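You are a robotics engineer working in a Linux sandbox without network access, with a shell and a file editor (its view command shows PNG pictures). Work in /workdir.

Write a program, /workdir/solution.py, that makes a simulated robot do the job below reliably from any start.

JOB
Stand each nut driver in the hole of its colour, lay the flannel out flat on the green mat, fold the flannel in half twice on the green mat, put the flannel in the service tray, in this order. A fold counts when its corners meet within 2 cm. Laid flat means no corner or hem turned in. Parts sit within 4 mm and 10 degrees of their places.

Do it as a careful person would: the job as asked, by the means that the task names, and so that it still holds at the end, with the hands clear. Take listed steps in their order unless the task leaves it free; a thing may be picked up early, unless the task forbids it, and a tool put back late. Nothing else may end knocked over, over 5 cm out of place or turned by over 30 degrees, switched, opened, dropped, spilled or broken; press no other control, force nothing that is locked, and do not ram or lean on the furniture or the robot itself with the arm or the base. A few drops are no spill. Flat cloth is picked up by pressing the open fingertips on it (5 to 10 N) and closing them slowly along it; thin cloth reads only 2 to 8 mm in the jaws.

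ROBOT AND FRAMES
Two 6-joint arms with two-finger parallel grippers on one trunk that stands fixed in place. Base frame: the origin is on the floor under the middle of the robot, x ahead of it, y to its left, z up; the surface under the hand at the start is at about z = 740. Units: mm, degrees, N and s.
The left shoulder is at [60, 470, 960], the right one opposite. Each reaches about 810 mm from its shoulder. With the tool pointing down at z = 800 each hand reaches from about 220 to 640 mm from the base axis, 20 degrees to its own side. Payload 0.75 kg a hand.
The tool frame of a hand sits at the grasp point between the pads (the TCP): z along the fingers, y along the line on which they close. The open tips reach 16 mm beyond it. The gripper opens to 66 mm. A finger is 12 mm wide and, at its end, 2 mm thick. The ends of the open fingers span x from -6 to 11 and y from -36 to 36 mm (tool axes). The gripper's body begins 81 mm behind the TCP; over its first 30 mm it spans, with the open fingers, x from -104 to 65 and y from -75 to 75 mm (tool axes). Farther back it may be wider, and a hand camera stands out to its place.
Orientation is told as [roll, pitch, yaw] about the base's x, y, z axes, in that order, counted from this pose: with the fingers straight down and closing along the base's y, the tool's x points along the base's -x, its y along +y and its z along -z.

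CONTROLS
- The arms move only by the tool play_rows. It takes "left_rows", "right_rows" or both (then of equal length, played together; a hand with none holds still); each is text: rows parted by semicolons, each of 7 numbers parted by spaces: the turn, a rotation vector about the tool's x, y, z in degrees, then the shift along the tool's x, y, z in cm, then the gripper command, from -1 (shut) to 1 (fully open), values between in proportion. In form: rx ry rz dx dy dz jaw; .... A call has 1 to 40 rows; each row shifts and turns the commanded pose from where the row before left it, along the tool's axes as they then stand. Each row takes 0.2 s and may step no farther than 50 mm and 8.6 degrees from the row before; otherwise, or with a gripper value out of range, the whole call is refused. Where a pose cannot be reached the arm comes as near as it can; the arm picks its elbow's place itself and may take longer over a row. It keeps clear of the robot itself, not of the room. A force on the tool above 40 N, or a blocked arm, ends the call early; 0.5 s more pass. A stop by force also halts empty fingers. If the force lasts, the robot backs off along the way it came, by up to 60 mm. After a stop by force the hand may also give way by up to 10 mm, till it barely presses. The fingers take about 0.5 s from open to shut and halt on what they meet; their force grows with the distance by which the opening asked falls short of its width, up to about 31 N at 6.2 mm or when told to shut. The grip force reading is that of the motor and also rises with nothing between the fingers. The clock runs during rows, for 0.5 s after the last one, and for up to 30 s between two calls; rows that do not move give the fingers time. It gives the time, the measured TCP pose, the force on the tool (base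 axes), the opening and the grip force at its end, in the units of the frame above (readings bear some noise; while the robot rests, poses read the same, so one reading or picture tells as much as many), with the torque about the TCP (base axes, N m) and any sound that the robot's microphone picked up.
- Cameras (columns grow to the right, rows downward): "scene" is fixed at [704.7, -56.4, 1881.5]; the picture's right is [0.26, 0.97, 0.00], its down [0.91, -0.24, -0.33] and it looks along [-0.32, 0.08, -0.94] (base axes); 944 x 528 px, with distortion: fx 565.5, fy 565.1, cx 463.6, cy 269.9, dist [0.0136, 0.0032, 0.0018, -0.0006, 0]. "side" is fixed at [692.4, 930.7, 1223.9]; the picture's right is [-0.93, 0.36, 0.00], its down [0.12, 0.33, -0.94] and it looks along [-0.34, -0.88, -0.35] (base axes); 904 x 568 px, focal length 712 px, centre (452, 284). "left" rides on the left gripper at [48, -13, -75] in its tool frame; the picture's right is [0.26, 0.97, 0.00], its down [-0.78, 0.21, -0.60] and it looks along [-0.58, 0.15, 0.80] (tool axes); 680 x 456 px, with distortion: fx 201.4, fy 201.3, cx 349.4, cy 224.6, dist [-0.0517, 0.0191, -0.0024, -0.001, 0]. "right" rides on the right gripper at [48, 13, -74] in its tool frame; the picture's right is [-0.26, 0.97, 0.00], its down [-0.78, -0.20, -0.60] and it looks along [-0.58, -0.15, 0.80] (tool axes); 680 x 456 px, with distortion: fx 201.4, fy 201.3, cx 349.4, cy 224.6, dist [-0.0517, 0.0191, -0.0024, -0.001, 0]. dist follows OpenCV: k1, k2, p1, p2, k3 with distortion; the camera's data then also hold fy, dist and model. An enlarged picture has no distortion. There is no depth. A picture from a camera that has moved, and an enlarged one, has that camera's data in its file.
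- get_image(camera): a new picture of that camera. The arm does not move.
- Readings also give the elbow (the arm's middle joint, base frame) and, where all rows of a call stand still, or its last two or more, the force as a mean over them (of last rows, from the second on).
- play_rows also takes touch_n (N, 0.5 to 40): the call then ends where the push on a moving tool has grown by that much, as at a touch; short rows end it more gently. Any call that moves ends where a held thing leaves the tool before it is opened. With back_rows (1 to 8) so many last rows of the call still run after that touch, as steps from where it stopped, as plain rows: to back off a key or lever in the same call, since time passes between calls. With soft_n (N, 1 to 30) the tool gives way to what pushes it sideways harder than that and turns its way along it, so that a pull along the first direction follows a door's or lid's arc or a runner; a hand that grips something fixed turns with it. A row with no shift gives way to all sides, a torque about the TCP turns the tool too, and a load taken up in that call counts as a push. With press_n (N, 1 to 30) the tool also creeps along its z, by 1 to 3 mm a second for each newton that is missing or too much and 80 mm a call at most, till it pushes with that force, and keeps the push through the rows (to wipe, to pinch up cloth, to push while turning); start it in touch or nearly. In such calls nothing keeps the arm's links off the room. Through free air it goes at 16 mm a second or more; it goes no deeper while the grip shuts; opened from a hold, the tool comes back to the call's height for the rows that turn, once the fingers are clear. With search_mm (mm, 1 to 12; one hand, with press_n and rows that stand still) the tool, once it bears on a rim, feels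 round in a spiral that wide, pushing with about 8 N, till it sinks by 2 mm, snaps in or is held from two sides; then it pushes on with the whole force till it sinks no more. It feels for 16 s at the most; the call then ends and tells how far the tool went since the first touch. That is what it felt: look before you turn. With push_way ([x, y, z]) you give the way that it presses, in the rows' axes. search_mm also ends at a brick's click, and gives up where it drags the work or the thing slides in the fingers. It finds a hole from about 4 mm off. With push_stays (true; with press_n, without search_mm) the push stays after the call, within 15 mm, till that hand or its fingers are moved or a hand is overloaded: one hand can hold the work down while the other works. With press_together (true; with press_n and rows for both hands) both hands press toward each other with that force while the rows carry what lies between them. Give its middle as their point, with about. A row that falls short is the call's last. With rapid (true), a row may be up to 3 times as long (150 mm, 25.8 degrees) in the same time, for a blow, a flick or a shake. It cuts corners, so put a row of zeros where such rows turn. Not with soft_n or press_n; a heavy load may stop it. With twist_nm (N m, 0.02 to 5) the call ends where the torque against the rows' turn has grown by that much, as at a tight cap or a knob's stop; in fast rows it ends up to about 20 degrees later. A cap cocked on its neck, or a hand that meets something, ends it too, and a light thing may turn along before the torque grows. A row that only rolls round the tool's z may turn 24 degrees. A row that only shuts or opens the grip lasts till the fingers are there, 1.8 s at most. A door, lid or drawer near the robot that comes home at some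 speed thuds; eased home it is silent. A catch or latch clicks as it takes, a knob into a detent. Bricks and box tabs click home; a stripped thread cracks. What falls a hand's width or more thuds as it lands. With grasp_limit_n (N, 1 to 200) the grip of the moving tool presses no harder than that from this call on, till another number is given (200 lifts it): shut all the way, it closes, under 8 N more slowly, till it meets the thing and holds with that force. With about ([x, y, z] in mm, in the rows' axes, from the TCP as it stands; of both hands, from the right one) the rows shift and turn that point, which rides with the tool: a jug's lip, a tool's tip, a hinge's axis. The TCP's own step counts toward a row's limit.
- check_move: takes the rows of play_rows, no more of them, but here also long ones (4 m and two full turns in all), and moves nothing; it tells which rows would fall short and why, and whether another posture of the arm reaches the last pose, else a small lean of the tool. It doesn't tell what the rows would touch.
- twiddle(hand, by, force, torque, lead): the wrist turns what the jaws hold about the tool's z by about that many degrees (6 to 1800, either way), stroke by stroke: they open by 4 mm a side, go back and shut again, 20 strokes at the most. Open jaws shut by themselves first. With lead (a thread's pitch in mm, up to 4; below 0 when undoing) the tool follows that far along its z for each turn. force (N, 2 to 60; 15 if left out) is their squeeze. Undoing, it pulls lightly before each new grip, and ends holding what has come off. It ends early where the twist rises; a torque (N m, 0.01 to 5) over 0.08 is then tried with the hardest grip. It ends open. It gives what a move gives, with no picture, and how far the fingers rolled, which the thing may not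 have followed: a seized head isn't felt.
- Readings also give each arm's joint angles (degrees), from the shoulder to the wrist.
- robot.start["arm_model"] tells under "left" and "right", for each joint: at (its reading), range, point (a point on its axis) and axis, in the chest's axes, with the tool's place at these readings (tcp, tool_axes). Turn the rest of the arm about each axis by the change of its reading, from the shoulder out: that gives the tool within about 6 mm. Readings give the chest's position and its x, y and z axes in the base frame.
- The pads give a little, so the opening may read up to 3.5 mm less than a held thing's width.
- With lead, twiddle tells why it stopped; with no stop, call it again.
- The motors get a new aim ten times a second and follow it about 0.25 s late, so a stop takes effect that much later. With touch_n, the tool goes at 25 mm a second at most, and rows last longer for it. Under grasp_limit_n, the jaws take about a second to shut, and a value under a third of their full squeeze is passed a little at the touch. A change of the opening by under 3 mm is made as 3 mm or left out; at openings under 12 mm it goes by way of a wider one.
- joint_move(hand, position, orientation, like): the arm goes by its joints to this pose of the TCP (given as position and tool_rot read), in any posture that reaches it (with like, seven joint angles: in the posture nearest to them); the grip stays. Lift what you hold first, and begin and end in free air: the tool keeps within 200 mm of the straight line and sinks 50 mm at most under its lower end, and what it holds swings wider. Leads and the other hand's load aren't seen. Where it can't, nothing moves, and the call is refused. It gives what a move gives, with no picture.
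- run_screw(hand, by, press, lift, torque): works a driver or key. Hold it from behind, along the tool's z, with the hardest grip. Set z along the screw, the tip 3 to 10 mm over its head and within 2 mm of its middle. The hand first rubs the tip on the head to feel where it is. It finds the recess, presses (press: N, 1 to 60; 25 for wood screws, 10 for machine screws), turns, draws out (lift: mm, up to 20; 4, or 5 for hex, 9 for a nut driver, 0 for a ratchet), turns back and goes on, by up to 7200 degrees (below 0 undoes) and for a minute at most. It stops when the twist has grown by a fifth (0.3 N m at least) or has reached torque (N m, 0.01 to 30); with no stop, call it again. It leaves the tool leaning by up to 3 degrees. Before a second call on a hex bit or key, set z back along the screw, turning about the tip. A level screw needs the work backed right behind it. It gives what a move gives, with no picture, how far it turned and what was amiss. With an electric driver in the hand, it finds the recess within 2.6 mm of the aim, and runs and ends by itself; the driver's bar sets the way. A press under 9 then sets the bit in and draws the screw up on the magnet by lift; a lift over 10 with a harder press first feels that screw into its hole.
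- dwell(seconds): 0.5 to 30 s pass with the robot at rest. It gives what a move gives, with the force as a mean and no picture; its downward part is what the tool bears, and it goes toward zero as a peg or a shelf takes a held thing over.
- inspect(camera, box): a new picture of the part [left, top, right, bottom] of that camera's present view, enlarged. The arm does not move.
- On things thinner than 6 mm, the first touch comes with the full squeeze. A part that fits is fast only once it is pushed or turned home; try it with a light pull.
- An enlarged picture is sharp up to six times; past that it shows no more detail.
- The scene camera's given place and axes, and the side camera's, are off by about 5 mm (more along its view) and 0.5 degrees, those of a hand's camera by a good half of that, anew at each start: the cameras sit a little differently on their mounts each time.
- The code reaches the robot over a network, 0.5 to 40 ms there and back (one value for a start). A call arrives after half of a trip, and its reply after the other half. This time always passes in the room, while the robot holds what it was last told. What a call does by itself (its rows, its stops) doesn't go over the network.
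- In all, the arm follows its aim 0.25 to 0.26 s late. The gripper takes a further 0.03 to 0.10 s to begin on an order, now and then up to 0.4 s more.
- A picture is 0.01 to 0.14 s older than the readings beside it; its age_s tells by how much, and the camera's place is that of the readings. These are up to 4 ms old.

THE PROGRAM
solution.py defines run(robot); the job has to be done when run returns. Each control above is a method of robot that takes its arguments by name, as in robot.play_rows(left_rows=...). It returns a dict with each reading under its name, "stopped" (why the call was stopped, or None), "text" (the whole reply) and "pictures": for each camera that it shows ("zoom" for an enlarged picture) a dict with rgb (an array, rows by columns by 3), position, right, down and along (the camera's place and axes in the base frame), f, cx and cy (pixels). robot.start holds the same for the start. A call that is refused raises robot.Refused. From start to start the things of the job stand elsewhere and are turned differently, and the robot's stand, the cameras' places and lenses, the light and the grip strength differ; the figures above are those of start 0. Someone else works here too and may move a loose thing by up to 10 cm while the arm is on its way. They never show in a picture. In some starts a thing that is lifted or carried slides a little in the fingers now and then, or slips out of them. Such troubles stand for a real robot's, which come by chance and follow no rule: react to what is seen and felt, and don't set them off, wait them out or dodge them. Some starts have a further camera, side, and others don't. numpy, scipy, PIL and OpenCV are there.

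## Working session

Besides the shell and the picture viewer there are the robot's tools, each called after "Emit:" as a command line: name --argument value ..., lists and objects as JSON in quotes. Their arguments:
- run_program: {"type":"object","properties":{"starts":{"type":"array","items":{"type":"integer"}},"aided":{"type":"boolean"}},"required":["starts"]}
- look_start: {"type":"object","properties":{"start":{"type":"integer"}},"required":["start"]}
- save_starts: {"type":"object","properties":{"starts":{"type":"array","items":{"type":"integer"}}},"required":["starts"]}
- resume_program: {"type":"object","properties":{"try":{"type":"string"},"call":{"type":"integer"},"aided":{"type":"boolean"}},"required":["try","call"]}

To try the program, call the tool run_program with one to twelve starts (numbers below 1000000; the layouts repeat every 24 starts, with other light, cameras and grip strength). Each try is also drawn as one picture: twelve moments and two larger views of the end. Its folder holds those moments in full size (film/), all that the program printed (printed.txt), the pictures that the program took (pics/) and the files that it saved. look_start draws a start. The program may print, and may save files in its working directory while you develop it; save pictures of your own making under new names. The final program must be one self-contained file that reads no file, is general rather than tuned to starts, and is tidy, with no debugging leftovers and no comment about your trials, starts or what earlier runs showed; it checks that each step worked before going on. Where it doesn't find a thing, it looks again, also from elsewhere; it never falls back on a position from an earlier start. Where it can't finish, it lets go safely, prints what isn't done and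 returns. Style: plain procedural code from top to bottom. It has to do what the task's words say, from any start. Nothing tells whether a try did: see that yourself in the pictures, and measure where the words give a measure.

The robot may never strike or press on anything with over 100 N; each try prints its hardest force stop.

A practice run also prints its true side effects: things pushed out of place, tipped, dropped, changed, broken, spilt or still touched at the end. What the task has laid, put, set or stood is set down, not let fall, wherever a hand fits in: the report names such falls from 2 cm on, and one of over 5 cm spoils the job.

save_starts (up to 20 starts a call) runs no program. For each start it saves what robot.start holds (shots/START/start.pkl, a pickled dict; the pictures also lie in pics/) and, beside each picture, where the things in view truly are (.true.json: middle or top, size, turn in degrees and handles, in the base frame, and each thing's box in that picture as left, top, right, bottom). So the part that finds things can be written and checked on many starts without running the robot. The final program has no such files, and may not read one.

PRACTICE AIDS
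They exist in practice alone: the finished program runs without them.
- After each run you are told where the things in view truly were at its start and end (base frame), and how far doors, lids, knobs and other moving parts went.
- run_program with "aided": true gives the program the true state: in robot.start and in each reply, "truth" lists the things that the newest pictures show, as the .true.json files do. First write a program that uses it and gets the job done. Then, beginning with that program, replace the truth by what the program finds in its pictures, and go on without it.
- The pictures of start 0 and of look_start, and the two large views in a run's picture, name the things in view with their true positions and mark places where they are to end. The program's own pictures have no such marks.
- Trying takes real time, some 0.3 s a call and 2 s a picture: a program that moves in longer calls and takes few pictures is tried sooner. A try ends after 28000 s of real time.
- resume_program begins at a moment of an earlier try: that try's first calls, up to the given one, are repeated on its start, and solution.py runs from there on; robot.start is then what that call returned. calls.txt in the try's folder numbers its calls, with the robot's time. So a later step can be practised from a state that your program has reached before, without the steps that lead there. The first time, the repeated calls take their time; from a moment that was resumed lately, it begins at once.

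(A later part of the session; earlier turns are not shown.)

```bash
cd /workdir; cat src/y_dev.py; cat dev/fl.sh; cat dev/rp.py; cat dev/t85.py; cat dev/t88.py; ls runs | awk -F_ '{print $1}' | sort | uniq -c | tail -25
```

```text
#DEVFILE
np.set_printoptions(precision=1, suppress=True, linewidth=250)
T0 = time.time(); S.debug = None; S.size = 0; S.cap = 2700
def log(*a):
    with open("log.txt", "a") as f: print(*a, file=f)
def report(hands, n, options, stopped):
    r = S.last
    log("[%4.0f %6.1f] n%d" % (time.time() - T0, r["t"], n), {k: v for k, v in options.items() if k != "push_way"} or "",
        *["| %s %s e%s q%s F%s w%.1f g%.0f" % (h[0], now_at(h)[0], now_at(h)[0] - aimed_at(h)[0], S.reading[h].round().astype(int), np.round(r[h + "_ft_force"]).astype(int), width(h), r[h + "_grasp_force"]) for h in hands], stopped or "")
    if stopped or "press_n" in options and any(length(now_at(h)[0] - aimed_at(h)[0]) > 22 for h in hands): log("      TEXT", " ".join(l for l in r["text"].split("\n") if not l.startswith(("left_", "right_", "chest", "t:")))[:500])
def save_state(name):
    pickle.dump({k: v for k, v in vars(S).items() if k not in ("robot",)}, open(name + ".pkl", "wb"))
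    log("STATE", name, "t", S.last["t"])
def load_state(robot, path):
    vars(S).update(pickle.load(open(path, "rb"))); S.robot = robot; S.cap = 2700; S.misses = getattr(S, 'misses', {h: 0 for h in HANDS})
def keep(name, obj): pickle.dump(obj, open(name + ".pkl", "wb"))
def show(name, rgb): cv2.imwrite(name + ".jpg", np.clip(rgb, 0, 255).astype(np.uint8)[..., ::-1])


def record(name, camera):
    S.count = getattr(S, "count", 0) + 1
    c = dict(camera); c["rgb"] = cv2.imencode(".jpg", camera["rgb"][..., ::-1], [cv2.IMWRITE_JPEG_QUALITY, 96])[1]
    keep("c%03d_%s" % (S.count, name), dict(camera=c, truth=getattr(S, "truth", None), tray=S.tray, mat=getattr(S, "mat", None), holes=S.holes,
         tool={h: now_at(h, TCP) for h in HANDS}, held=getattr(S, "held", None), t=S.last["t"]))
    log("   pic c%03d_%s" % (S.count, name))




def describe(cloth):
    t = [o for o in (S.truth or []) if o["name"] == "flannel" and "own_corners" in o]
    if t: log("TRUTH", np.array(t[0]["own_corners"]).astype(int).tolist(), {k: v for k, v in t[0].items() if k in ("lies_open", "top_z", "foot_top_z", "folds")})
    if cloth is None: return log("no cloth")
    log("cloth share %.2f" % cloth.share, [(*c.place.round().astype(int).tolist(), int(c.angle), round(float(c.likeness), 2)) for c in cloth.corners])
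    im = cloth.view.copy(); cell = lambda p: tuple(int(round(v)) for v in ((np.asarray(p)[:2] - cloth.origin) / CLOTH_CELL)[::-1])
    for p in cloth.outline[::2]: cv2.circle(im, cell(p), 0, (255, 0, 255), -1)
    for c in cloth.corners:
        cv2.circle(im, cell(c.place), 4, (255, 255, 255), 1)
        if c.likeness > 0.3: cv2.line(im, cell(c.place), cell(c.place + 40 * c.likeness * direction(c.long)), (0, 255, 255), 2)
    for k, p in enumerate(t[0]["own_corners"] if t else []): cv2.putText(im, str(k), tuple(np.add(cell(p), (-4, 4)).tolist()), 0, 0.45, (0, 0, 255), 2)
    show("v%03d" % S.count, im)
def snap(name="side"):
    try: r = S.robot.get_image(camera=name)
    except Exception as e: name = "scene"; r = S.robot.get_image(camera=name)
    show("s%03d_%.0f_%s" % (S.count, S.last["t"], name), r["pictures"][name]["rgb"])
    t = [o for o in (r.get("truth") or []) if o["name"] == "flannel" and "own_corners" in o]
    if t and 0: log("HANG", (max(now_at(h)[0][2] for h in HANDS if S.opening[h] == 0) - np.array(t[0]["own_corners"])[:, 2]).astype(int) if min(S.opening.values()) == 0 else "")
def true_corners():
    return np.array([o for o in S.truth if o["name"] == "flannel" and "own_corners" in o][0]["own_corners"], float)
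def take_over(robot, path):
    load_state(robot, path); note(robot.start); S.goal = dict(S.reading)
    for h in HANDS:
        S.command[h] = read_pose(robot.start, h); S.opening[h] = 0.0 if width(h) < 12 else FULLY_OPEN; S.adrift[h] = True; S.lead[h] = np.zeros(6); anchor(h)
def variant(first):
    import os
    k = max(int(n[:3]) for n in os.listdir('/workdir/runs') if n[:3].isdigit()); log("VARIANT", os.getcwd(), k, k - first)
    return k - first
def tell(tag):
    take_close_up("scene", mat_corners(70)); c = true_corners(); d = c[:, None] - c
    log("TRUTH", tag, c.astype(int).tolist(), "3d %.0f xy %.0f" % (length(d).max(), length(d[..., :2]).max()), [o["top_z"] for o in S.truth if o["name"] == "flannel"])
def zsnap(points):
    if 'side' not in S.robot.start['pictures'] and not getattr(S, 'side', False): return
    r = S.robot.get_image(camera="side")["pictures"]["side"]; p = project(r, points); c = p.mean(0); h = np.abs(p - c).max()
    z = S.robot.inspect(camera="side", box=[int(c[0] - h), int(c[1] - h * .6), int(c[0] + h), int(c[1] + h * .6)])
    show("h%03d_%.0f" % (S.count, S.last["t"]), z["pictures"]["zoom"]["rgb"])
def truth_now():
    S.truth = S.robot.get_image(camera="scene")["truth"]; return true_corners()
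def tipsnap(hands=HANDS, half=45):
    for hand in hands:
        p, a = now_at(hand); cam = take_close_up(hand, p + np.array([[0, -half, -half], [0, half, -half], [0, half, half * .6], [0, -half, half * .6]]) @ a.T); show("h%03d_%s" % (S.count, hand), cam["rgb"])
    c = truth_now(); log("TIPS", *[(c[np.argmin(length(c - now_at(h)[0] + [0, 0, -3]))] - now_at(h)[0]).astype(int) for h in hands], [width(h) for h in hands])
def topsnap(centre, half=115, z=748):
    cam = take_close_up("scene", square_round(centre, half, z)); show("h%03d_top" % S.count, top_view(cam, centre[:2], half, z, 0.4)[0]); log("TOP", S.count, centre, true_corners().astype(int).tolist())
def pairs(tag):
    c = true_corners(); d = c[:, None] - c; o = np.argsort(length(d[0])); p = [(0, o[1]), tuple(o[2:])]
    log("PAIRS", tag, *["3d %.0f xy %.0f" % (length(c[a] - c[b]), length((c[a] - c[b])[:2])) for a, b in p])
def gaps(tag, way, fold=None):
    """true corner offsets against the lowest corner, along `way` (toward the hems) and to the left of it"""
    c = truth_now(); a = direction(way); d = c[:, None] - c; rel = lambda p, q: np.r_[(p - q)[:2] @ a, (p - q)[:2] @ across(a), (p - q)[2]].round().astype(int).tolist()
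    if fold:
        o = np.argsort(c[:, :2] @ across(a))[::-1]; ps = [sorted(p, key=lambda k: c[k, 2]) for p in (o[:2], o[2:])]
        log("GAPS1", tag, *[rel(c[t], c[b]) for b, t in ps], "3d %.0f" % max(length(c[t] - c[b]) for b, t in ps))
    else:
        b = np.argmin(c[:, 2]); log("GAPS2", tag, *[rel(c[(b + k) % 4], c[b]) for k in (1, 2, 3)], "3d %.0f xy %.0f" % (length(d).max(), length(d[..., :2]).max()))
def corner_snaps(cloth, way):
    for side in (45, -45): topsnap(outermost(cloth, way + side) - 25 * direction(way + side), 60)
#!/bin/bash
# fl.sh RUNNO starts... : short fold and stow log
r=$1; shift
for s in "$@"; do echo "== $s"; grep -a "^GAPS\|^FOLDED\|^EDGE\|^PACKET\|^far edge\|^MISHAP fold\|^MISHAP stow\|CLOSE STOP\|^HELD fold\|^slide\|passed its\|short$\|^MOVED\|Error\|^Trouble\|^STATE flat\|^STATE after\|FAR FROM\|SWEEP MISS\|^wall end" /workdir/runs/${r}_start$s/log.txt | sed 's/^\[ *[0-9]* *\([0-9]*\).*fell short/short@\1/; s/^\[ *[0-9]* *\([0-9]*\).*passed its.*/FORCE@\1/; s/^ *TEXT.*//; s/array//g; s/np.float64//g; s/\(\.[0-9]\)[0-9]*/\1/g; s/  */ /g' | cut -c1-130; done
# helpers to look at the pictures of an unlogged run
exec(open('/workdir/dev/lib.py').read())
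LOG=[]
def log(*a): LOG.append(a)
def pic(f):
    c=json.load(open(f[:-4]+'.json')); c={k:np.array(v) if isinstance(v,list) else v for k,v in c.items()}
    c['rgb']=np.ascontiguousarray(cv2.imread(f)[...,::-1]); return c
def open_run(r):
    d='/workdir/runs/%s_start%s/'%tuple(r.split('_')); cache=d+'idx.pkl'
    if not os.path.exists(cache):
        T={int(l.split()[0]):float(l.split()[1]) for l in open(d+'calls.txt') if l[0].isdigit()}
        sc=sorted(glob.glob(d+'pics/*_scene.png'))[1]; cam=pic(sc); mat=find_mat(cam); items=[]
        for f in sorted(glob.glob(d+'pics/*.json'),key=lambda f:int(os.path.basename(f).split('_')[0])):
            j=json.load(open(f)); n=int(os.path.basename(f).split('_')[0]); kind=os.path.basename(f)[:-5].split('_')[1]
            if kind=='zoom': kind='scenez' if length(np.array(j['position'])-cam['position'])<1 else 'handz'
            items.append(SimpleNamespace(n=n,t=T.get(n,0),kind=kind,f=f[:-5]+'.png',focal=j['f']))
        pickle.dump((mat,items,{k:v for k,v in cam.items()}),open(cache,'wb'))
    S.mat,items,cam=pickle.load(open(cache,'rb')); S.tray=np.r_[from_frame(S.mat,[94,410]),S.mat[2]]; S.holes={}
    global camera_at
    camera_at=lambda *a: cam
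    return items
def cloth_of(it,middle=None):
    return cloth_in(pic(it.f),S.mat[:2] if middle is None else middle,MAT_HALF+130,TABLE_Z+3)
exec(open('/workdir/dev/lib.py').read())
import re
res=[]
def log(*a): res.append(a[1]) if a[0]=='CREASED' else None
# packets: close-up after "GAPS2 patted" and the whole picture before it
for f in sorted(glob.glob('/workdir/runs/10[3-6]_start*/log.txt')):
    L=open(f,errors='ignore').read().split('\n'); d=os.path.dirname(f)
    for i,l in enumerate(L):
        if l.startswith('GAPS2 patted'):
            t=[x for x in L[i+1:i+4] if x.startswith('TOP')]
            if not t: continue
            n=int(t[0].split()[1]); whole=load_pic(glob.glob(d+'/c%03d_*.pkl'%(n-1))[0]); cloth=cloth_in(whole.camera,S.mat[:2],MAT_HALF+130,TABLE_Z+3)
            cam=load_pic(glob.glob(d+'/c%03d_*.pkl'%n)[0]).camera; take_close_up=lambda *a: cam; res.clear()
            w=squareness(cloth)+90; creased(cloth,w+45); creased(cloth,w-45); print(d[-12:],l[13:],[int(r) for r in res])
items=pickle.load(open('/workdir/dev/corner_items.pkl','rb')); out=[]
for k,(p,c,gap) in enumerate(items):
    n=int(os.path.basename(p)[1:4]); d=os.path.dirname(p)
    whole=load_pic(glob.glob(d+'/c%03d_*.pkl'%(n-1-k%2))[0]); cloth=cloth_in(whole.camera,S.mat[:2],MAT_HALF+130,TABLE_Z+3)
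    cam=load_pic(p).camera; take_close_up=lambda *a: cam; res.clear(); creased(cloth,squareness(cloth)+(45,-45)[k%2]); out.append((int(length(np.array(gap,float))),int(res[0])))
print([o for o in sorted(out)[::-1] if o[0]>20 or o[1]])
# folded states only, larger
exec(open('/workdir/dev/rp.py').read())
ims=[]; labs=[]
for a in sys.argv[3:]:
    r,ns=a.split(':'); items=open_run(r)
    for n in ns.split(','):
        lo,hi=map(int,n.split('-')) if '-' in n else (int(n),)*2
        for it in items:
            if it.kind=='scenez' and lo<=it.n<=hi:
                cam=pic(it.f); ok=False
                for mid in (S.mat[:2],from_frame(S.mat,[0,200])):
                    c=cloth_of(it,mid)
                    if c is not None and (not ok or c.share>ok.share+.01): ok=c
                if not ok: continue
                half=max(np.ptp(ok.outline,axis=0))/2+18; half=min(max(half,50),260)
                ims.append(top_view(cam,(ok.outline.max(0)+ok.outline.min(0))/2,half,TABLE_Z+5,2*half/int(sys.argv[2]))[0]); labs.append('%s %d t%.0f'%(r[4:],it.n,it.t))
montage(ims,int(sys.argv[1]),int(sys.argv[2]),labels=labs)
      1 083
      1 084
      1 085
      1 086
      1 087
      1 088
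      1 089
      1 090
     12 091
      3 092
     12 093
      1 094
      1 095
      1 096
      1 097
      1 098
      1 099
      1 100
      1 101
      1 102
      1 103
      1 104
     12 105
     12 106
     12 107
```

```bash
cd /workdir; for d in runs/10[3-6]_start*; do echo "== $d"; grep -E "GAPS|STRAY|FOLDED|MISHAP|CREASED|HELD fold|LOWER" $d/printed.txt | cut -c1-170 | grep -vE "GAPS (drag|look|wall)" | head -40; done | head -330
```

```text
== runs/103_start0
== runs/104_start1
== runs/105_start101
== runs/105_start103
== runs/105_start104
== runs/105_start106
== runs/105_start107
== runs/105_start108
== runs/105_start109
== runs/105_start110
== runs/105_start111
== runs/105_start114
== runs/105_start116
== runs/105_start117
== runs/106_start120
== runs/106_start121
== runs/106_start122
== runs/106_start123
== runs/106_start125
== runs/106_start127
== runs/106_start128
== runs/106_start130
== runs/106_start134
== runs/106_start138
== runs/106_start140
== runs/106_start141
```

```bash
cd /workdir; for d in runs/10[5-6]_start*; do echo "== $d"; grep -aE "^GAPS[12] (lowered|released|combed|patted)|^STRAY|^FOLDED|^MISHAP fold|^HELD fold|^STATE (flat|after)" $d/log.txt | sed 's/array//g; s/np.float64//g; s/\(\.[0-9]\)[0-9]*/\1/g; s/  */ /g; s/GAPS//; s/, /,/g' | cut -c1-90 | tr '\n' '|' | sed 's/STATE flat/\n  FLAT/g'; echo; done
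```

```text
== runs/105_start101
STATE after0 t 64.5|STATE after1 t 269.1|
  FLAT t 550.0|1 lowered [-39,-8,10] [-33,-4,6] 3d 41|1 released [-12,2,18] [-9,-1,16] 3d 22|1 combed [-5,2,14] [-2,-1,12] 3d 15|1 patted [-1,2,9] [-1,-1,11] 3d 11|FOLDED? [395.3 170.2 398.4 169.9] [167.9 170.4] [398.9 168.3] share 0.5|STRAY 0|HELD fold 2.3 26.8|2 lowered [-11,8,40] [-5,3,42] [2,-1,6] 3d 42 xy 16|2 released [9,1,6] [18,1,0] [2,-1,2] 3d 18 xy 18|STRAY 0|2 combed [11,0,6] [18,0,0] [2,-1,2] 3d 18 xy 18|2 patted [11,-1,6] [18,-2,0] [1,-1,2] 3d 18 xy 18|FOLDED? [170. 199.4 167.8 198.4] [202.2 203. ] [201.3 170.1] share 0.2|STRAY 0|STATE after2 t 781.0|HELD fold 12.4 26.1|
== runs/105_start103
STATE after0 t 64.0|STATE after1 t 259.6|
  FLAT t 680.2|1 lowered [-47,-6,14] [-29,10,48] 3d 57|1 released [-18,-5,25] [2,7,9] 3d 31|1 combed [7,-13,2] [2,7,9] 3d 15|1 patted [4,-3,1] [1,9,8] 3d 12|FOLDED? [398.2 169.6 391.5 168.9] [165.4 168.7] [397.5 166.8] share 0.5|STRAY 0|HELD fold 2.3 33.5|2 lowered [-2,-2,1] [-12,3,45] [-31,1,50] 3d 59 xy 31|2 released [-1,1,12] [-15,3,0] [-16,1,1] 3d 19 xy 16|STRAY 0|2 combed [-1,1,12] [-15,3,0] [-16,1,1] 3d 19 xy 16|2 patted [-2,0,11] [-15,4,0] [-17,1,1] 3d 18 xy 17|FOLDED? [168.5 198.7 166.5 200.7] [203.2 202.3] [201.4 167.8] share 0.2|STRAY 0|STATE after2 t 891.1|HELD fold 3.1 33.0|HELD fold 0.0 25.0|HELD fold 0.0 22.7|HELD fold 0.0 25.7|HELD fold 0.0 25.3|HELD fold 0.0 24.2|HELD fold 0.0 24.1|HELD fold 0.0 26.4|HELD fold 0.0 23.4|HELD fold 0.0 22.5|HELD fold 0.0 25.9|HELD fold 0.0 22.5|
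== runs/105_start104
STATE after0 t 63.6|
== runs/105_start106
STATE after0 t 74.5|STATE after1 t 310.3|
== runs/105_start107
STATE after0 t 71.0|STATE after1 t 270.7|
  FLAT t 427.9|1 lowered [-42,-4,9] [-35,6,19] 3d 43|1 released [-49,5,6] [-36,0,12] 3d 50|1 combed [-4,1,9] [13,10,4] 3d 16|1 patted [-4,1,9] [10,6,3] 3d 12|FOLDED? [403.6 166. 381.7 162.9] [167.5 168.8] [393.1 168. ] share 0.5|STRAY 0|HELD fold 2.3 33.4|2 lowered [-51,48,19] [4,2,47] [2,2,5] 3d 77 xy 72|2 released [-30,65,25] [34,1,0] [2,2,1] 3d 93 xy 90|STRAY 83|2 released [27,7,4] [34,1,0] [2,2,1] 3d 34 xy 34|STRAY 0|2 combed [33,5,2] [33,0,0] [2,2,1] 3d 34 xy 34|2 patted [36,5,2] [35,0,0] [3,2,1] 3d 37 xy 36|FOLDED? [169.8 221.7 164.5 217.9] [218.6 216.3] [218.8 169.4] share 0.2|STRAY 0|MISHAP fold the corners of a fold do not meet|
== runs/105_start108
STATE after0 t 70.4|STATE after1 t 276.9|
  FLAT t 675.2|1 lowered [-52,-21,15] [-41,3,19] 3d 58|1 released [-10,-2,20] [3,1,7] 3d 22|1 combed [-6,-1,15] [3,1,6] 3d 16|1 patted [0,1,9] [3,0,5] 3d 9|FOLDED? [393.2 169.3 391.9 167. ] [167.2 167.9] [392.8 167.6] share 0.5|STRAY 0|HELD fold 11.5 20.9|2 lowered [-80,34,6] [-29,2,46] [1,-1,5] 3d 88 xy 88|2 released [-75,55,4] [14,4,2] [1,-1,2] 3d 103 xy 103|STRAY 125|2 released [-39,32,25] [14,4,1] [1,-1,2] 3d 65 xy 60|STRAY 33|2 released [-1,1,20] [14,4,1] [1,-1,2] 3d 24 xy 15|STRAY 0|2 combed [-1,2,15] [14,4,1] [1,-1,2] 3d 21 xy 15|2 patted [2,3,13] [16,4,1] [2,0,2] 3d 18 xy 16|FOLDED? [168.1 205.4 164.6 196.2] [200.3 208.5] [203.6 168.6] share 0.2|STRAY 0|MISHAP fold the corners of a fold do not meet|
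  FLAT t 1269.1|1 lowered [-53,-15,15] [-41,-3,22] 3d 58|1 released [-5,-1,16] [-11,-2,22] 3d 25|1 combed [-3,-1,14] [-1,-2,14] 3d 14|1 patted [-2,-1,12] [3,-2,10] 3d 12|FOLDED? [387.5 167.6 397.4 168.1] [167. 167.7] [392.6 167. ] share 0.5|STRAY 0|
== runs/105_start109
STATE after0 t 60.8|STATE after1 t 268.9|
  FLAT t 564.8|1 lowered [-44,-6,17] [-37,0,20] 3d 47|1 released [-51,2,4] [-44,-4,11] 3d 51|1 combed [-1,-8,12] [3,6,4] 3d 14|1 patted [1,-5,8] [2,6,4] 3d 9|FOLDED? [397.1 169.5 392.7 162.4] [168.2 166.2] [396.5 167.4] share 0.5|STRAY 0|HELD fold 9.8 32.5|2 lowered [-36,0,42] [-14,-4,42] [-4,-2,2] 3d 55 xy 36|2 released [-16,0,1] [-12,3,1] [-7,-3,12] 3d 16 xy 16|STRAY 0|2 combed [6,-4,12] [13,-4,0] [-4,-2,1] 3d 17 xy 17|2 patted [7,-5,13] [13,-4,0] [-4,-3,1] 3d 17 xy 17|FOLDED? [170. 199.2 168.9 202.9] [202.5 202.1] [202.3 169.3] share 0.2|STRAY 0|STATE after2 t 782.1|HELD fold 4.0 33.4|HELD fold 2.0 32.1|FOLDED? [163.7 207.6 163.9 193.1] [194.6 206.5] [199.7 167.7] share 0.2|STRAY 335|
== runs/105_start110
STATE after0 t 62.0|STATE after1 t 291.3|
  FLAT t 533.8|1 lowered [-33,2,21] [-39,4,17] 3d 43|1 released [-42,7,6] [-53,-1,1] 3d 53|1 combed [1,4,9] [-2,4,8] 3d 10|1 patted [1,3,10] [-1,1,6] 3d 10|FOLDED? [397.2 167.7 390.8 163.5] [166.7 169. ] [393.1 167.9] share 0.5|STRAY 0|HELD fold 12.2 23.5|2 lowered [4,-2,2] [-38,5,41] [-43,10,38] 3d 60 xy 48|2 released [-4,2,3] [-24,-1,0] [-21,-4,1] 3d 24 xy 24|STRAY 0|2 combed [-4,1,3] [-25,-1,0] [-22,-4,1] 3d 25 xy 25|2 patted [-3,1,2] [-25,-2,0] [-22,-5,1] 3d 25 xy 25|FOLDED? [169.1 210.7 167.4 201. ] [202.5 207.7] [203.8 168.5] share 0.2|STRAY 0|MISHAP fold the corners of a fold do not meet|
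  FLAT t 1196.3|1 lowered [-31,0,22] [-24,17,31] 3d 43|1 released [-5,-1,18] [-3,2,1] 3d 19|1 combed [5,-2,9] [-3,-1,1] 3d 10|1 patted [6,-1,5] [-3,-2,2] 3d 8|FOLDED? [391.4 170.1 393.3 166.5] [166. 167.6] [394.5 167.5] share 0.5|STRAY 0|HELD fold 12.2 23.4|2 lowered [-1,-6,2] [-49,6,29] [-54,4,26] 3d 60 xy 54|
== runs/105_start111
STATE after0 t 63.2|STATE after1 t 273.8|
  FLAT t 670.6|1 lowered [-44,-8,12] [-43,9,27] 3d 51|1 released [-21,-6,10] [-7,2,6] 3d 24|1 combed [-14,-7,13] [-6,2,2] 3d 20|1 patted [-10,-8,9] [-6,1,2] 3d 16|FOLDED? [399.1 167.6 396. 164.1] [168.1 170.1] [398. 168.4] share 0.5|STRAY 0|HELD fold 2.3 23.5|2 lowered [-26,0,42] [-27,4,43] [-7,8,12] 3d 51 xy 27|2 released [-2,-3,4] [5,3,6] [-5,4,3] 3d 10 xy 10|STRAY 0|2 combed [-2,-3,4] [5,4,5] [-5,4,2] 3d 10 xy 10|2 patted [-2,-3,3] [5,3,4] [-6,3,2] 3d 11 xy 11|FOLDED? [169.5 199. 160.8 194.6] [196.5 206.8] [202.1 169.8] share 0.2|STRAY 0|MISHAP fold the corners of a fold do not meet|
  FLAT t 1270.8|1 lowered [-34,-2,11] [-38,-3,16] 3d 41|1 released [-17,-3,12] [5,-2,2] 3d 21|1 combed [-11,-4,13] [5,-3,2] 3d 17|
== runs/105_start114
STATE after0 t 71.1|STATE after1 t 277.5|
  FLAT t 570.1|1 lowered [-36,-1,7] [-40,2,14] 3d 43|1 released [-14,1,23] [-7,-3,0] 3d 27|1 combed [-3,2,17] [7,4,1] 3d 17|1 patted [0,3,13] [7,3,2] 3d 13|FOLDED? [397.7 168.9 395.9 163.8] [166.7 169.6] [398.1 167.1] share 0.5|STRAY 0|HELD fold 2.6 26.7|2 lowered [-60,22,6] [1,12,43] [3,-2,8] 3d 72 xy 68|2 released [-47,32,26] [21,3,3] [3,-3,1] 3d 78 xy 74|STRAY 34|2 released [9,9,13] [21,3,2] [3,-3,1] 3d 21 xy 21|STRAY 0|2 combed [8,7,14] [21,2,1] [3,-4,1] 3d 21 xy 21|2 patted [-18,-4,1] [-21,-2,0] [-11,4,11] 3d 21 xy 21|FOLDED? [166.9 199.4 163.4 192.1] [197.1 204.2] [200.4 168.5] share 0.2|STRAY 0|MISHAP fold the corners of a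 fold do not meet|
  FLAT t 1064.6|1 lowered [-35,-5,11] [-40,-2,8] 3d 41|1 released [-18,1,20] [0,1,11] 3d 27|1 combed [-4,3,14] [3,1,6] 3d 15|1 patted [-2,2,11] [3,1,5] 3d 11|FOLDED? [398.9 169.8 397.9 164.5] [167.1 169.4] [398. 167.2] share 0.5|STRAY 0|HELD fold 2.4 26.8|2 lowered [-17,7,29] [-10,1,34] [1,0,8] 3d 35 xy 19|2 released [-7,1,6] [4,0,6] [2,-1,2] 3d 11 xy 11|STRAY 0|2 combed [-5,-2,5] [5,-1,4] [2,-2,2] 3d 10 xy 10|2 patted [-5,-3,5] [5,-1,4] [3,-2,2] 3d 10 xy 10|FOLDED? [168.2 198. 164.5 192.7] [198. 203.3] [199.7 169. ] share 0.2|STRAY 0|STATE after2 t 1292.2|HELD fold 4.1 26.6|
== runs/105_start116
STATE after0 t 72.5|STATE after1 t 294.8|
  FLAT t 1084.6|1 lowered [-29,-15,20] [-41,-3,8] 3d 42|1 released [1,16,2] [-4,-4,1] 3d 16|1 combed [1,-10,1] [2,5,3] 3d 10|1 patted [-1,-6,1] [3,4,2] 3d 6|FOLDED? [402.4 164. 395.5 165.9] [168.5 167.2] [397.8 167.8] share 0.5|STRAY 0|HELD fold 2.5 29.4|2 lowered [-20,2,27] [-16,3,30] [-6,1,1] 3d 34 xy 20|2 released [-10,-5,7] [-2,-2,3] [-3,1,2] 3d 13 xy 11|STRAY 4|2 combed [-11,-5,6] [-2,-1,3] [-4,2,2] 3d 13 xy 12|2 patted [-12,-6,6] [-2,-2,3] [-4,1,2] 3d 15 xy 13|FOLDED? [168.2 195.7 164.9 194.1] [198.9 197.6] [198.6 170.5] share 0.2|STRAY 9|STATE after2 t 1279.4|HELD fold 8.4 27.5|
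== runs/105_start117
STATE after0 t 71.5|
== runs/106_start120
STATE after0 t 62.8|STATE after1 t 280.6|
  FLAT t 478.0|1 lowered [-42,-4,21] [-38,5,26] 3d 47|1 released [-51,2,6] [-56,-1,7] 3d 56|1 combed [2,-4,2] [-2,3,5] 3d 6|1 patted [2,-2,1] [-1,3,4] 3d 5|FOLDED? [390. 164.8 393. 167.8] [166.5 167.8] [392.6 167.5] share 0.5|STRAY 0|HELD fold 11.0 32.4|2 lowered [-2,-2,1] [-45,1,39] [-66,8,34] 3d 75 xy 66|2 released [-3,-2,1] [4,-1,2] [-7,-4,15] 3d 17 xy 11|STRAY 0|2 combed [-3,-2,1] [4,-1,2] [-5,-4,7] 3d 11 xy 9|2 patted [-2,-2,1] [4,-1,2] [-4,-4,7] 3d 10 xy 9|FOLDED? [168.5 198. 163.9 194.2] [196.5 199.7] [197.9 169.3] share 0.2|STRAY 0|STATE after2 t 709.7|HELD fold 9.5 32.0|FOLDED? [166.1 191.7 169. 191.6] [195.5 194.8] [195. 168.] share 0.2|STRAY 0|STATE after3 t 786.4|
== runs/106_start121
STATE after0 t 64.9|STATE after1 t 278.4|
  FLAT t 734.2|1 lowered [-48,-7,15] [-39,3,19] 3d 51|1 released [-15,1,23] [-10,3,21] 3d 27|1 combed [0,4,7] [0,2,11] 3d 11|1 patted [1,5,7] [-2,2,11] 3d 11|FOLDED? [391.2 168.6 398.3 165.9] [165.7 168.3] [395.7 167.3] share 0.5|STRAY 0|HELD fold 7.6 33.1|2 lowered [4,-1,5] [-18,11,40] [-82,17,15] 3d 88 xy 88|2 released [4,-1,2] [0,4,5] [-4,1,15] 3d 16 xy 8|STRAY 0|2 combed [5,-1,2] [1,3,3] [-1,0,8] 3d 9 xy 6|2 patted [4,-1,2] [0,3,3] [-2,1,8] 3d 9 xy 6|FOLDED? [168.5 196.4 171.4 195.2] [199.4 196.8] [198.1 169.6] share 0.2|STRAY 0|STATE after2 t 960.7|HELD fold 10.3 32.4|FOLDED? [163.4 196.7 166.3 197. ] [198.6 198.5] [198.8 169.2] share 0.2|STRAY 0|STATE after3 t 1036.2|
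== runs/106_start122
STATE after0 t 69.1|STATE after1 t 282.8|
  FLAT t 738.4|1 lowered [43,11,4] [-25,22,31] 3d 45|1 released [-8,-7,6] [-5,4,3] 3d 12|1 combed [-6,-7,5] [-5,-1,1] 3d 10|1 patted [-5,-7,4] [-5,-1,1] 3d 9|FOLDED? [393.6 169.6 394.1 162.8] [169.3 169.3] [396.4 167.7] share 0.5|STRAY 0|HELD fold 2.4 33.0|2 lowered [192,42,20] [250,44,13] [257,39,8] 3d 260 xy 260|2 released [192,56,27] [241,50,9] [247,46,7] 3d 251 xy 251|STRAY 608|2 released [150,83,27] [199,77,9] [205,74,7] 3d 218 xy 218|STRAY 618|2 released [151,83,27] [200,77,9] [206,74,7] 3d 219 xy 219|STRAY 634|2 combed [213,79,22] [215,71,6] [221,67,5] 3d 231 xy 231|2 patted [217,81,12] [214,71,6] [220,67,6] 3d 231 xy 231|FOLDED? [187.7 271.9 164.8 200.9] [195.7 264.3] [239.9 166.5] share 0.3|STRAY 546|MISHAP fold the corners of a fold do not meet|
  FLAT t 1150.5|1 lowered [-45,-5,6] [-28,2,21] 3d 46|1 released [3,-9,17] [-4,-2,16] 3d 19|1 combed [2,-9,17] [0,-4,9] 3d 19|1 patted [2,-9,17] [1,-4,4] 3d 19|FOLDED? [395.4 169.1 400.5 146.6] [163.8 170.3] [401.4 166.9] share 0.5|STRAY 0|
== runs/106_start123
STATE after0 t 61.2|STATE after1 t 396.5|
  FLAT t 669.3|1 lowered [-44,-4,16] [-34,-3,11] 3d 47|1 released [-4,0,13] [-7,-1,19] 3d 20|1 combed [-4,0,11] [0,-3,8] 3d 12|1 patted [-1,-1,9] [1,-2,6] 3d 9|FOLDED? [390.9 168.7 395.7 166.9] [166. 167.9] [393.1 166.3] share 0.5|STRAY 0|HELD fold 2.2 33.1|2 lowered [-33,8,44] [-29,2,47] [-1,1,8] 3d 56 xy 34|2 released [-3,1,8] [9,2,9] [0,-1,2] 3d 13 xy 12|STRAY 0|2 combed [-3,-1,6] [9,3,5] [-1,0,1] 3d 13 xy 13|2 patted [-2,-2,6] [8,1,6] [-1,-2,1] 3d 11 xy 10|FOLDED? [166.1 198.6 159.5 196.4] [196.4 201. ] [198.5 167.1] share 0.2|STRAY 0|STATE after2 t 904.4|HELD fold 8.0 27.3|FOLDED? [166.1 191.5 168.9 190.2] [191.7 194. ] [196. 167.7] share 0.2|STRAY 0|STATE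 after3 t 981.1|
== runs/106_start125
STATE after0 t 63.5|STATE after1 t 283.5|
  FLAT t 627.4|1 lowered [-48,-25,13] [-41,8,21] 3d 56|1 released [-38,-33,29] [11,10,11] 3d 58|1 combed [-7,-20,31] [11,11,10] 3d 38|1 patted [-3,-14,26] [7,7,7] 3d 30|FOLDED? [398.4 173.5 394.3 163.8] [166.2 171.2] [399. 167.7] share 0.5|STRAY 0|HELD fold 2.3 26.9|2 lowered [-36,1,38] [-19,-2,35] [-14,2,26] 3d 52 xy 36|2 released [-8,1,20] [-3,0,19] [-6,-1,17] 3d 22 xy 8|STRAY 0|2 combed [-5,0,10] [0,-2,6] [1,-5,4] 3d 11 xy 8|2 patted [-5,5,6] [0,-2,3] [1,-5,1] 3d 13 xy 12|FOLDED? [166.7 195. 166.4 196.8] [197. 199.7] [197.4 168.9] share 0.2|STRAY 0|STATE after2 t 843.9|HELD fold 4.0 27.7|FOLDED? [163.1 191. 165.7 192.9] [193.3 191. ] [193.3 166.7] share 0.2|STRAY 0|STATE after3 t 919.5|
== runs/106_start127
STATE after0 t 65.1|STATE after1 t 281.5|
  FLAT t 528.4|1 lowered [42,1,10] [-48,5,16] 3d 51|1 released [-2,5,7] [-3,2,12] 3d 13|1 combed [2,6,3] [-1,2,9] 3d 9|1 patted [1,6,2] [-1,2,6] 3d 6|FOLDED? [392.1 168.6 396.7 168.2] [165.3 169.1] [396.6 165.8] share 0.5|STRAY 0|HELD fold 9.2 33.0|2 lowered [141,76,5] [147,75,7] [111,89,30] 3d 165 xy 165|2 released [-160,-113,0] [-40,-35,7] [-33,-36,9] 3d 196 xy 196|STRAY 863|2 released [-161,-114,0] [-40,-35,7] [-33,-36,9] 3d 197 xy 197|STRAY 798|2 released [-171,-108,0] [-39,-27,6] [-32,-28,7] 3d 202 xy 202|STRAY 818|2 combed [-172,-108,0] [-40,-27,6] [-33,-28,7] 3d 203 xy 203|2 patted [-172,-108,0] [-40,-27,5] [-33,-28,6] 3d 203 xy 203|FOLDED? [173. 124.2 284.4 170.9] [175.3 120.5] [185.7 155. ] share 0.3|STRAY 829|MISHAP fold the corners of a fold do not meet|
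  FLAT t 1147.2|1 lowered [-47,-13,4] [-22,29,40] 3d 54|1 released [-53,2,9] [-50,23,25] 3d 61|1 combed [-4,0,14] [-2,21,2] 3d 21|1 patted [-4,3,8] [2,12,8] 3d 14|FOLDED? [397.6 161.9 397.4 166.6] [168.3 168.7] [396. 167.6] share 0.5|STRAY 0|HELD fold 2.7 33.3|2 lowered [3,2,4] [-37,3,38] [-73,12,20] 3d 78 xy 77|2 released [3,2,1] [-9,3,5] [-5,4,15] 3d 16 xy 12|STRAY 0|2 combed [3,2,1] [-9,3,5] [-5,4,15] 3d 16 xy 12|2 patted [2,2,1] [-7,1,4] [-4,3,11] 3d 12 xy 9|FOLDED? [166.4 195.7 162.3 194.7] [195.7 196.9] [196.9 168.8] share 0.2|STRAY 0|STATE after2 t 1354.7|
== runs/106_start128
STATE after0 t 63.4|STATE after1 t 286.0|
  FLAT t 513.6|1 lowered [-38,-5,14] [-18,3,48] 3d 51|1 released [-44,0,7] [-61,-7,13] 3d 63|1 combed [-19,-4,16] [-14,23,27] 3d 38|1 patted [-30,2,7] [-18,24,18] 3d 36|FOLDED? [394.6 168.1 389.6 163.9] [164.6 167.6] [394. 166.6] share 0.5|STRAY 0|HELD fold 11.0 21.6|2 lowered [1,32,11] [-17,28,12] [-182,-54,7] 3d 203 xy 203|2 released [1,32,7] [-15,32,6] [-181,-54,7] 3d 202 xy 202|STRAY 559|2 released [1,31,8] [-15,32,6] [-164,-54,9] 3d 186 xy 186|STRAY 420|2 released [1,26,11] [-15,29,8] [-173,-56,7] 3d 192 xy 192|STRAY 291|2 combed [5,43,11] [-8,44,2] [-167,-52,8] 3d 196 xy 196|2 patted [7,55,8] [-4,50,3] [-164,-48,9] 3d 199 xy 199|FOLDED? [174.7 233.9 164.7 172.8] [153.2 242.9] [214.4 162.4] share 0.2|STRAY 281|MISHAP fold the corners of a fold do not meet|
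  FLAT t 938.5|1 lowered [-36,-2,9] [-22,18,43] 3d 52|1 released [-36,6,6] [-37,24,37] 3d 57|1 combed [-4,4,10] [2,5,3] 3d 11|1 patted [-3,5,10] [2,5,4] 3d 12|FOLDED? [390.3 169.6 399.5 164.7] [164.6 168.3] [394.9 167.1] share 0.5|STRAY 0|HELD fold 9.3 23.8|2 lowered [4,1,2] [-38,0,45] [-62,5,16] 3d 68 xy 66|2 released [4,1,2] [0,1,6] [-5,2,16] 3d 17 xy 9|STRAY 0|2 combed [4,1,2] [0,0,6] [-2,1,13] 3d 13 xy 6|2 patted [5,0,2] [1,0,6] [-1,0,12] 3d 12 xy 6|FOLDED? [167.2 195.7 167. 197.1] [199. 196.9] [197.4 167.6] share 0.2|STRAY 0|STATE after2 t 1161.3|HELD fold 8.2 20.7|FOLDED? [166.7 192.1 171. 192.8] [194.6 196. ] [196. 168.6] share 0.2|STRAY 0|STATE after3 t 1237.9|
== runs/106_start130
STATE after0 t 71.2|STATE after1 t 300.8|
  FLAT t 596.9|1 lowered [-39,-1,9] [-39,-5,20] 3d 44|1 released [-8,-1,18] [-5,-5,14] 3d 20|1 combed [-2,-1,13] [-3,-4,13] 3d 14|1 patted [0,-2,12] [0,-4,7] 3d 12|FOLDED? [392.5 167. 397.9 165.2] [166.2 168.3] [396.2 167.6] share 0.5|STRAY 0|HELD fold 3.5 31.2|2 lowered [-75,9,5] [-66,-2,30] [-2,-2,8] 3d 76 xy 76|2 released [0,-3,17] [12,-3,0] [-2,-4,1] 3d 21 xy 14|STRAY 0|2 combed [2,-3,11] [12,-2,0] [-1,-3,1] 3d 15 xy 13|2 patted [2,-4,11] [12,-3,0] [-1,-3,1] 3d 15 xy 13|FOLDED? [168.3 198.3 163.4 195.9] [198.8 203.1] [199.2 169.7] share 0.2|STRAY 0|STATE after2 t 817.5|
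== runs/106_start134
STATE after0 t 61.1|STATE after1 t 310.7|
  FLAT t 553.4|1 lowered [-36,-5,21] [-23,6,42] 3d 48|1 released [-16,-5,19] [-27,2,2] 3d 27|1 combed [1,-6,10] [-4,-11,3] 3d 12|1 patted [-2,-4,8] [-21,-16,2] 3d 26|FOLDED? [376.6 159.2 378.7 167. ] [161.4 131.4] [389. 149.4] share 0.4|STRAY 0|MISHAP fold the corners of a fold do not meet|
  FLAT t 1009.9|1 lowered [-38,1,21] [-27,6,34] 3d 44|1 released [9,-3,13] [1,7,1] 3d 16|1 combed [12,-4,10] [1,3,1] 3d 16|1 patted [13,-2,6] [1,3,1] 3d 14|FOLDED? [399.1 166.1 394.3 163. ] [168.6 169.8] [395.6 168. ] share 0.5|STRAY 0|HELD fold 2.4 25.3|2 lowered [-2,-13,3] [-62,-8,39] [-70,-6,42] 3d 82 xy 70|2 released [-2,-13,1] [4,-10,6] [-1,-12,10] 3d 16 xy 13|STRAY 0|2 combed [-2,-13,1] [4,-10,4] [0,-11,6] 3d 13 xy 13|2 patted [-1,-13,1] [5,-11,4] [1,-12,6] 3d 13 xy 13|FOLDED? [166.4 200. 158.6 198.3] [202. 201.4] [200.6 169.5] share 0.2|STRAY 0|STATE after2 t 1252.6|HELD fold 3.8 25.0|
== runs/106_start138
STATE after0 t 71.9|STATE after1 t 320.0|
  FLAT t 1182.4|1 lowered [-39,-10,12] [-25,-4,30] 3d 42|1 released [-23,-7,21] [-5,-6,9] 3d 32|1 combed [-6,-4,15] [-2,-4,0] 3d 17|
== runs/106_start140
STATE after0 t 70.8|STATE after1 t 300.8|
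  FLAT t 523.5|1 lowered [-49,-12,8] [-48,4,24] 3d 54|1 released [-6,-1,17] [0,-1,8] 3d 18|1 combed [-3,-1,13] [1,-1,8] 3d 13|1 patted [-1,-2,11] [1,-1,6] 3d 11|FOLDED? [395. 167.8 395.9 165.1] [167.1 167.9] [398. 167.5] share 0.5|STRAY 0|HELD fold 3.6 33.1|2 lowered [-77,13,20] [-69,3,36] [-2,-1,8] 3d 81 xy 78|2 released [-3,-4,8] [9,-2,9] [-2,-2,1] 3d 14 xy 12|STRAY 0|2 combed [-2,-5,6] [11,-2,6] [-1,-2,1] 3d 13 xy 13|2 patted [-2,-5,6] [11,-2,5] [-2,-2,1] 3d 14 xy 13|FOLDED? [168.3 197.2 165.2 194.9] [198.7 202.5] [199.3 169.1] share 0.2|STRAY 0|MISHAP fold the corners of a fold do not meet|
  FLAT t 1035.8|1 lowered [-45,-1,0] [-49,8,24] 3d 55|1 released [-13,3,17] [-1,4,14] 3d 22|1 combed [-4,4,9] [1,4,11] 3d 12|1 patted [-3,4,5] [2,4,10] 3d 11|FOLDED? [393.8 165.8 397.9 166.8] [168.2 168.4] [395.8 168.4] share 0.5|STRAY 0|HELD fold 6.3 3.3|2 lowered [-75,18,12] [-70,7,33] [2,2,4] 3d 79 xy 79|2 released [0,2,7] [11,1,6] [2,1,1] 3d 13 xy 11|STRAY 0|2 combed [0,1,6] [12,1,5] [2,1,1] 3d 13 xy 12|2 patted [0,0,6] [11,0,4] [2,1,1] 3d 12 xy 11|FOLDED? [168.1 200.2 165.8 192.3] [199.2 204.3] [200.3 168.6] share 0.2|STRAY 0|MISHAP fold the corners of a fold do not meet|
== runs/106_start141
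STATE after0 t 69.6|STATE after1 t 297.9|
  FLAT t 562.8|1 lowered [-41,-4,2] [-33,-4,20] 3d 41|1 released [-14,1,13] [-18,-2,28] 3d 33|1 combed [-10,0,11] [2,-1,8] 3d 15|1 patted [-6,4,6] [3,-1,7] 3d 9|FOLDED? [388.1 168.7 393.7 161.9] [168.4 168.5] [391.5 167.8] share 0.5|STRAY 0|HELD fold 9.8 22.2|2 lowered [-76,16,6] [-39,5,49] [2,5,8] 3d 79 xy 79|2 released [-16,11,31] [4,4,3] [2,4,1] 3d 37 xy 21|STRAY 0|2 combed [-7,4,14] [4,4,3] [3,4,1] 3d 16 xy 11|2 patted [-8,2,12] [4,3,3] [3,4,1] 3d 16 xy 12|FOLDED? [167. 197.9 164.2 194.5] [196.4 201.2] [197.7 169.4] share 0.2|STRAY 0|STATE after2 t 798.5|HELD fold 9.1 21.9|FOLDED? [162.4 194.2 163. 190.9] [191.1 196.8] [195. 165.6] share 0.2|STRAY 0|STATE after3 t 877.2|
```

```bash
cd /workdir; for d in runs/107_start*; do echo "== $d"; cat $d/printed.txt; done; diff <(cat dev/src_1830/l_folding.py) src/l_folding.py; diff dev/src_1830/j_cloth_moves.py src/j_cloth_moves.py; diff dev/src_1830/k_spreading.py src/k_spreading.py
```

```text
== runs/107_start200
Done.
== runs/107_start201
At 817 s: the corners of a fold do not meet; trying again.
At 1859 s: the corners of a fold do not meet; trying again.
Not done: laying the flannel flat and folding it; putting the flannel in the tray (too many attempts have failed).
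== runs/107_start202
Done.
== runs/107_start203
At 709 s: the corners of a fold do not meet; trying again.
At 1125 s: the corners of a fold do not meet; trying again.
At 1724 s: the corners of a fold do not meet; trying again.
At 2221 s: the corners of a fold do not meet; trying again.
Not done: laying the flannel flat and folding it; putting the flannel in the tray (too many attempts have failed).
== runs/107_start204
Done.
== runs/107_start205
At 635 s: the corners of a fold do not meet; trying again.
Done.
== runs/107_start206
At 1017 s: out of reach; trying again.
At 1031 s: the flannel has come out of its folds; trying again.
At 1532 s: out of reach; trying again.
At 1545 s: the flannel has come out of its folds; trying again.
At 2087 s: out of reach; trying again.
At 2101 s: the flannel has come out of its folds; trying again.
Not done: putting the flannel in the tray (too many attempts have failed).
== runs/107_start207
Done.
== runs/107_start208
Done.
== runs/107_start209
At 2099 s: the corners of a fold do not meet; trying again.
Not done: laying the flannel flat and folding it; putting the flannel in the tray (too many attempts have failed).
== runs/107_start210
At 743 s: the corners of a fold do not meet; trying again.
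At 816 s: the flannel does not hang between the hands; trying again.
Done.
== runs/107_start211
At 924 s: a hem is turned in at the first fold; trying again.
At 1993 s: the corners of a fold do not meet; trying again.
Not done: laying the flannel flat and folding it; putting the flannel in the tray (too many attempts have failed).
18c18
<     raise Trouble("the near edge of the flannel is out of reach")
---
>     raise Mishap("the near edge of the flannel is out of reach")
56a57,61
> def comb_corner(corner, way, side, back):
>     """Stroke the top layer out along a heading, toward the corner on one side of it."""
>     comb(corner - 24 * direction(way + 2 * side) - back * direction(way), way, 2)
> 
> 
78,79c83,84
<     for corner, side in zip(corners[::-1], (90, -90)):
<         comb(corner + 24 * direction(way + side) - 72 * direction(way), way, 2)
---
>     for corner, side in zip(corners[::-1], (-45, 45)):
>         comb_corner(corner, way, side, 72)
109a115,117
>     for side in [side for side in (45, -45) if creased(strip, way + side)]:
>         for back in (88, 66):
>             comb_corner(outermost(strip, way + side), way, side, back)
115a124,125
>     if any(creased(strip, way + side) for side in (45, -45)):
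>         raise Mishap("a hem is turned in at the first fold")
142c152
<         if abs(y - TABLE_EDGE + OVERHANG) < 8 and near_limit() - 15 < x - lane < -30:
---
>         if abs(y - TABLE_EDGE + OVERHANG) < 8 and -15 < x - lane - near_limit() < 45:
144c154
<         shift = from_frame(S.mat, [np.clip(x - lane, near_limit(), -50) + lane, TABLE_EDGE - OVERHANG]) - right
---
>         shift = from_frame(S.mat, [near_limit() + lane + np.clip(x - lane - near_limit(), 0, 20), TABLE_EDGE - OVERHANG]) - right
153d162
<     axes = tipped(tool_axes(S.mat[2] + wrap(way + 90 - S.mat[2], 180)), way + 180, tilt)
156,158c165,171
<     options = [q for q in postures(hand, above_mat(before, heights[0]), axes, toe(FULLY_OPEN), 1) if q[4] > 0]
<     if not options:
<         raise Trouble("the folded flannel is out of reach")
---
>     for less in (0, 4, 8, 12):
>         axes = tipped(tool_axes(S.mat[2] + wrap(way + 90 - S.mat[2], 180)), way + 180, tilt - less)
>         options = [q for q in postures(hand, above_mat(before, heights[0]), axes, toe(FULLY_OPEN), 1) if q[4] > 0]
>         if options:
>             break
>     else:
>         return False
262c275
<     check_fold(packet, squareness(packet) + 90, STRIP_DEPTH, lower_half + 4)
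---
>     check_fold(packet, squareness(packet) + 90, STRIP_DEPTH, lower_half + 7)
265c278
< def fold_flannel():
---
> def fold_flannel(folded=False):
267d279
<     inset = None
269c281
<         cloth = spread_flannel(bool(inset))
---
>         cloth = spread_flannel(folded)
271d282
<         inset = take_near_edge(cloth)
272a284,285
>             inset = take_near_edge(cloth)
>             folded = bool(inset)
276c289
<             log("MISHAP fold", mishap)  # DEV
---
>             tell_of(mishap)
279,280d291
< 
< 
11a12,16
> def tell_of(mishap):
>     log("MISHAP", sys._getframe(1).f_code.co_name, mishap)  # DEV
>     print("At %.0f s: %s; trying again." % (S.last["t"], mishap))
> 
> 
123c128
<             return SimpleNamespace(hand=hand, spot=spots[0], yaw=yaw, lean=lean, axes=axes, posture=options[0][0])
---
>             return SimpleNamespace(hand=hand, spot=spots[0], yaw=yaw, lean=lean, axes=axes, ground=ground, posture=options[0][0])
195c200
<     move(plan.hand, above_mat(plan.spot, 2), plan.axes, step=7)
---
>     move(plan.hand, at_height(plan.spot, plan.ground + 2), plan.axes, step=7)
288c288
<             log("MISHAP", mishap)  # DEV
---
>             tell_of(mishap)
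```

```bash
cd /workdir; python3 dev/t88.py 7 270 107_203:398-470,660-700,980-1030
```

```text
(no output)
```

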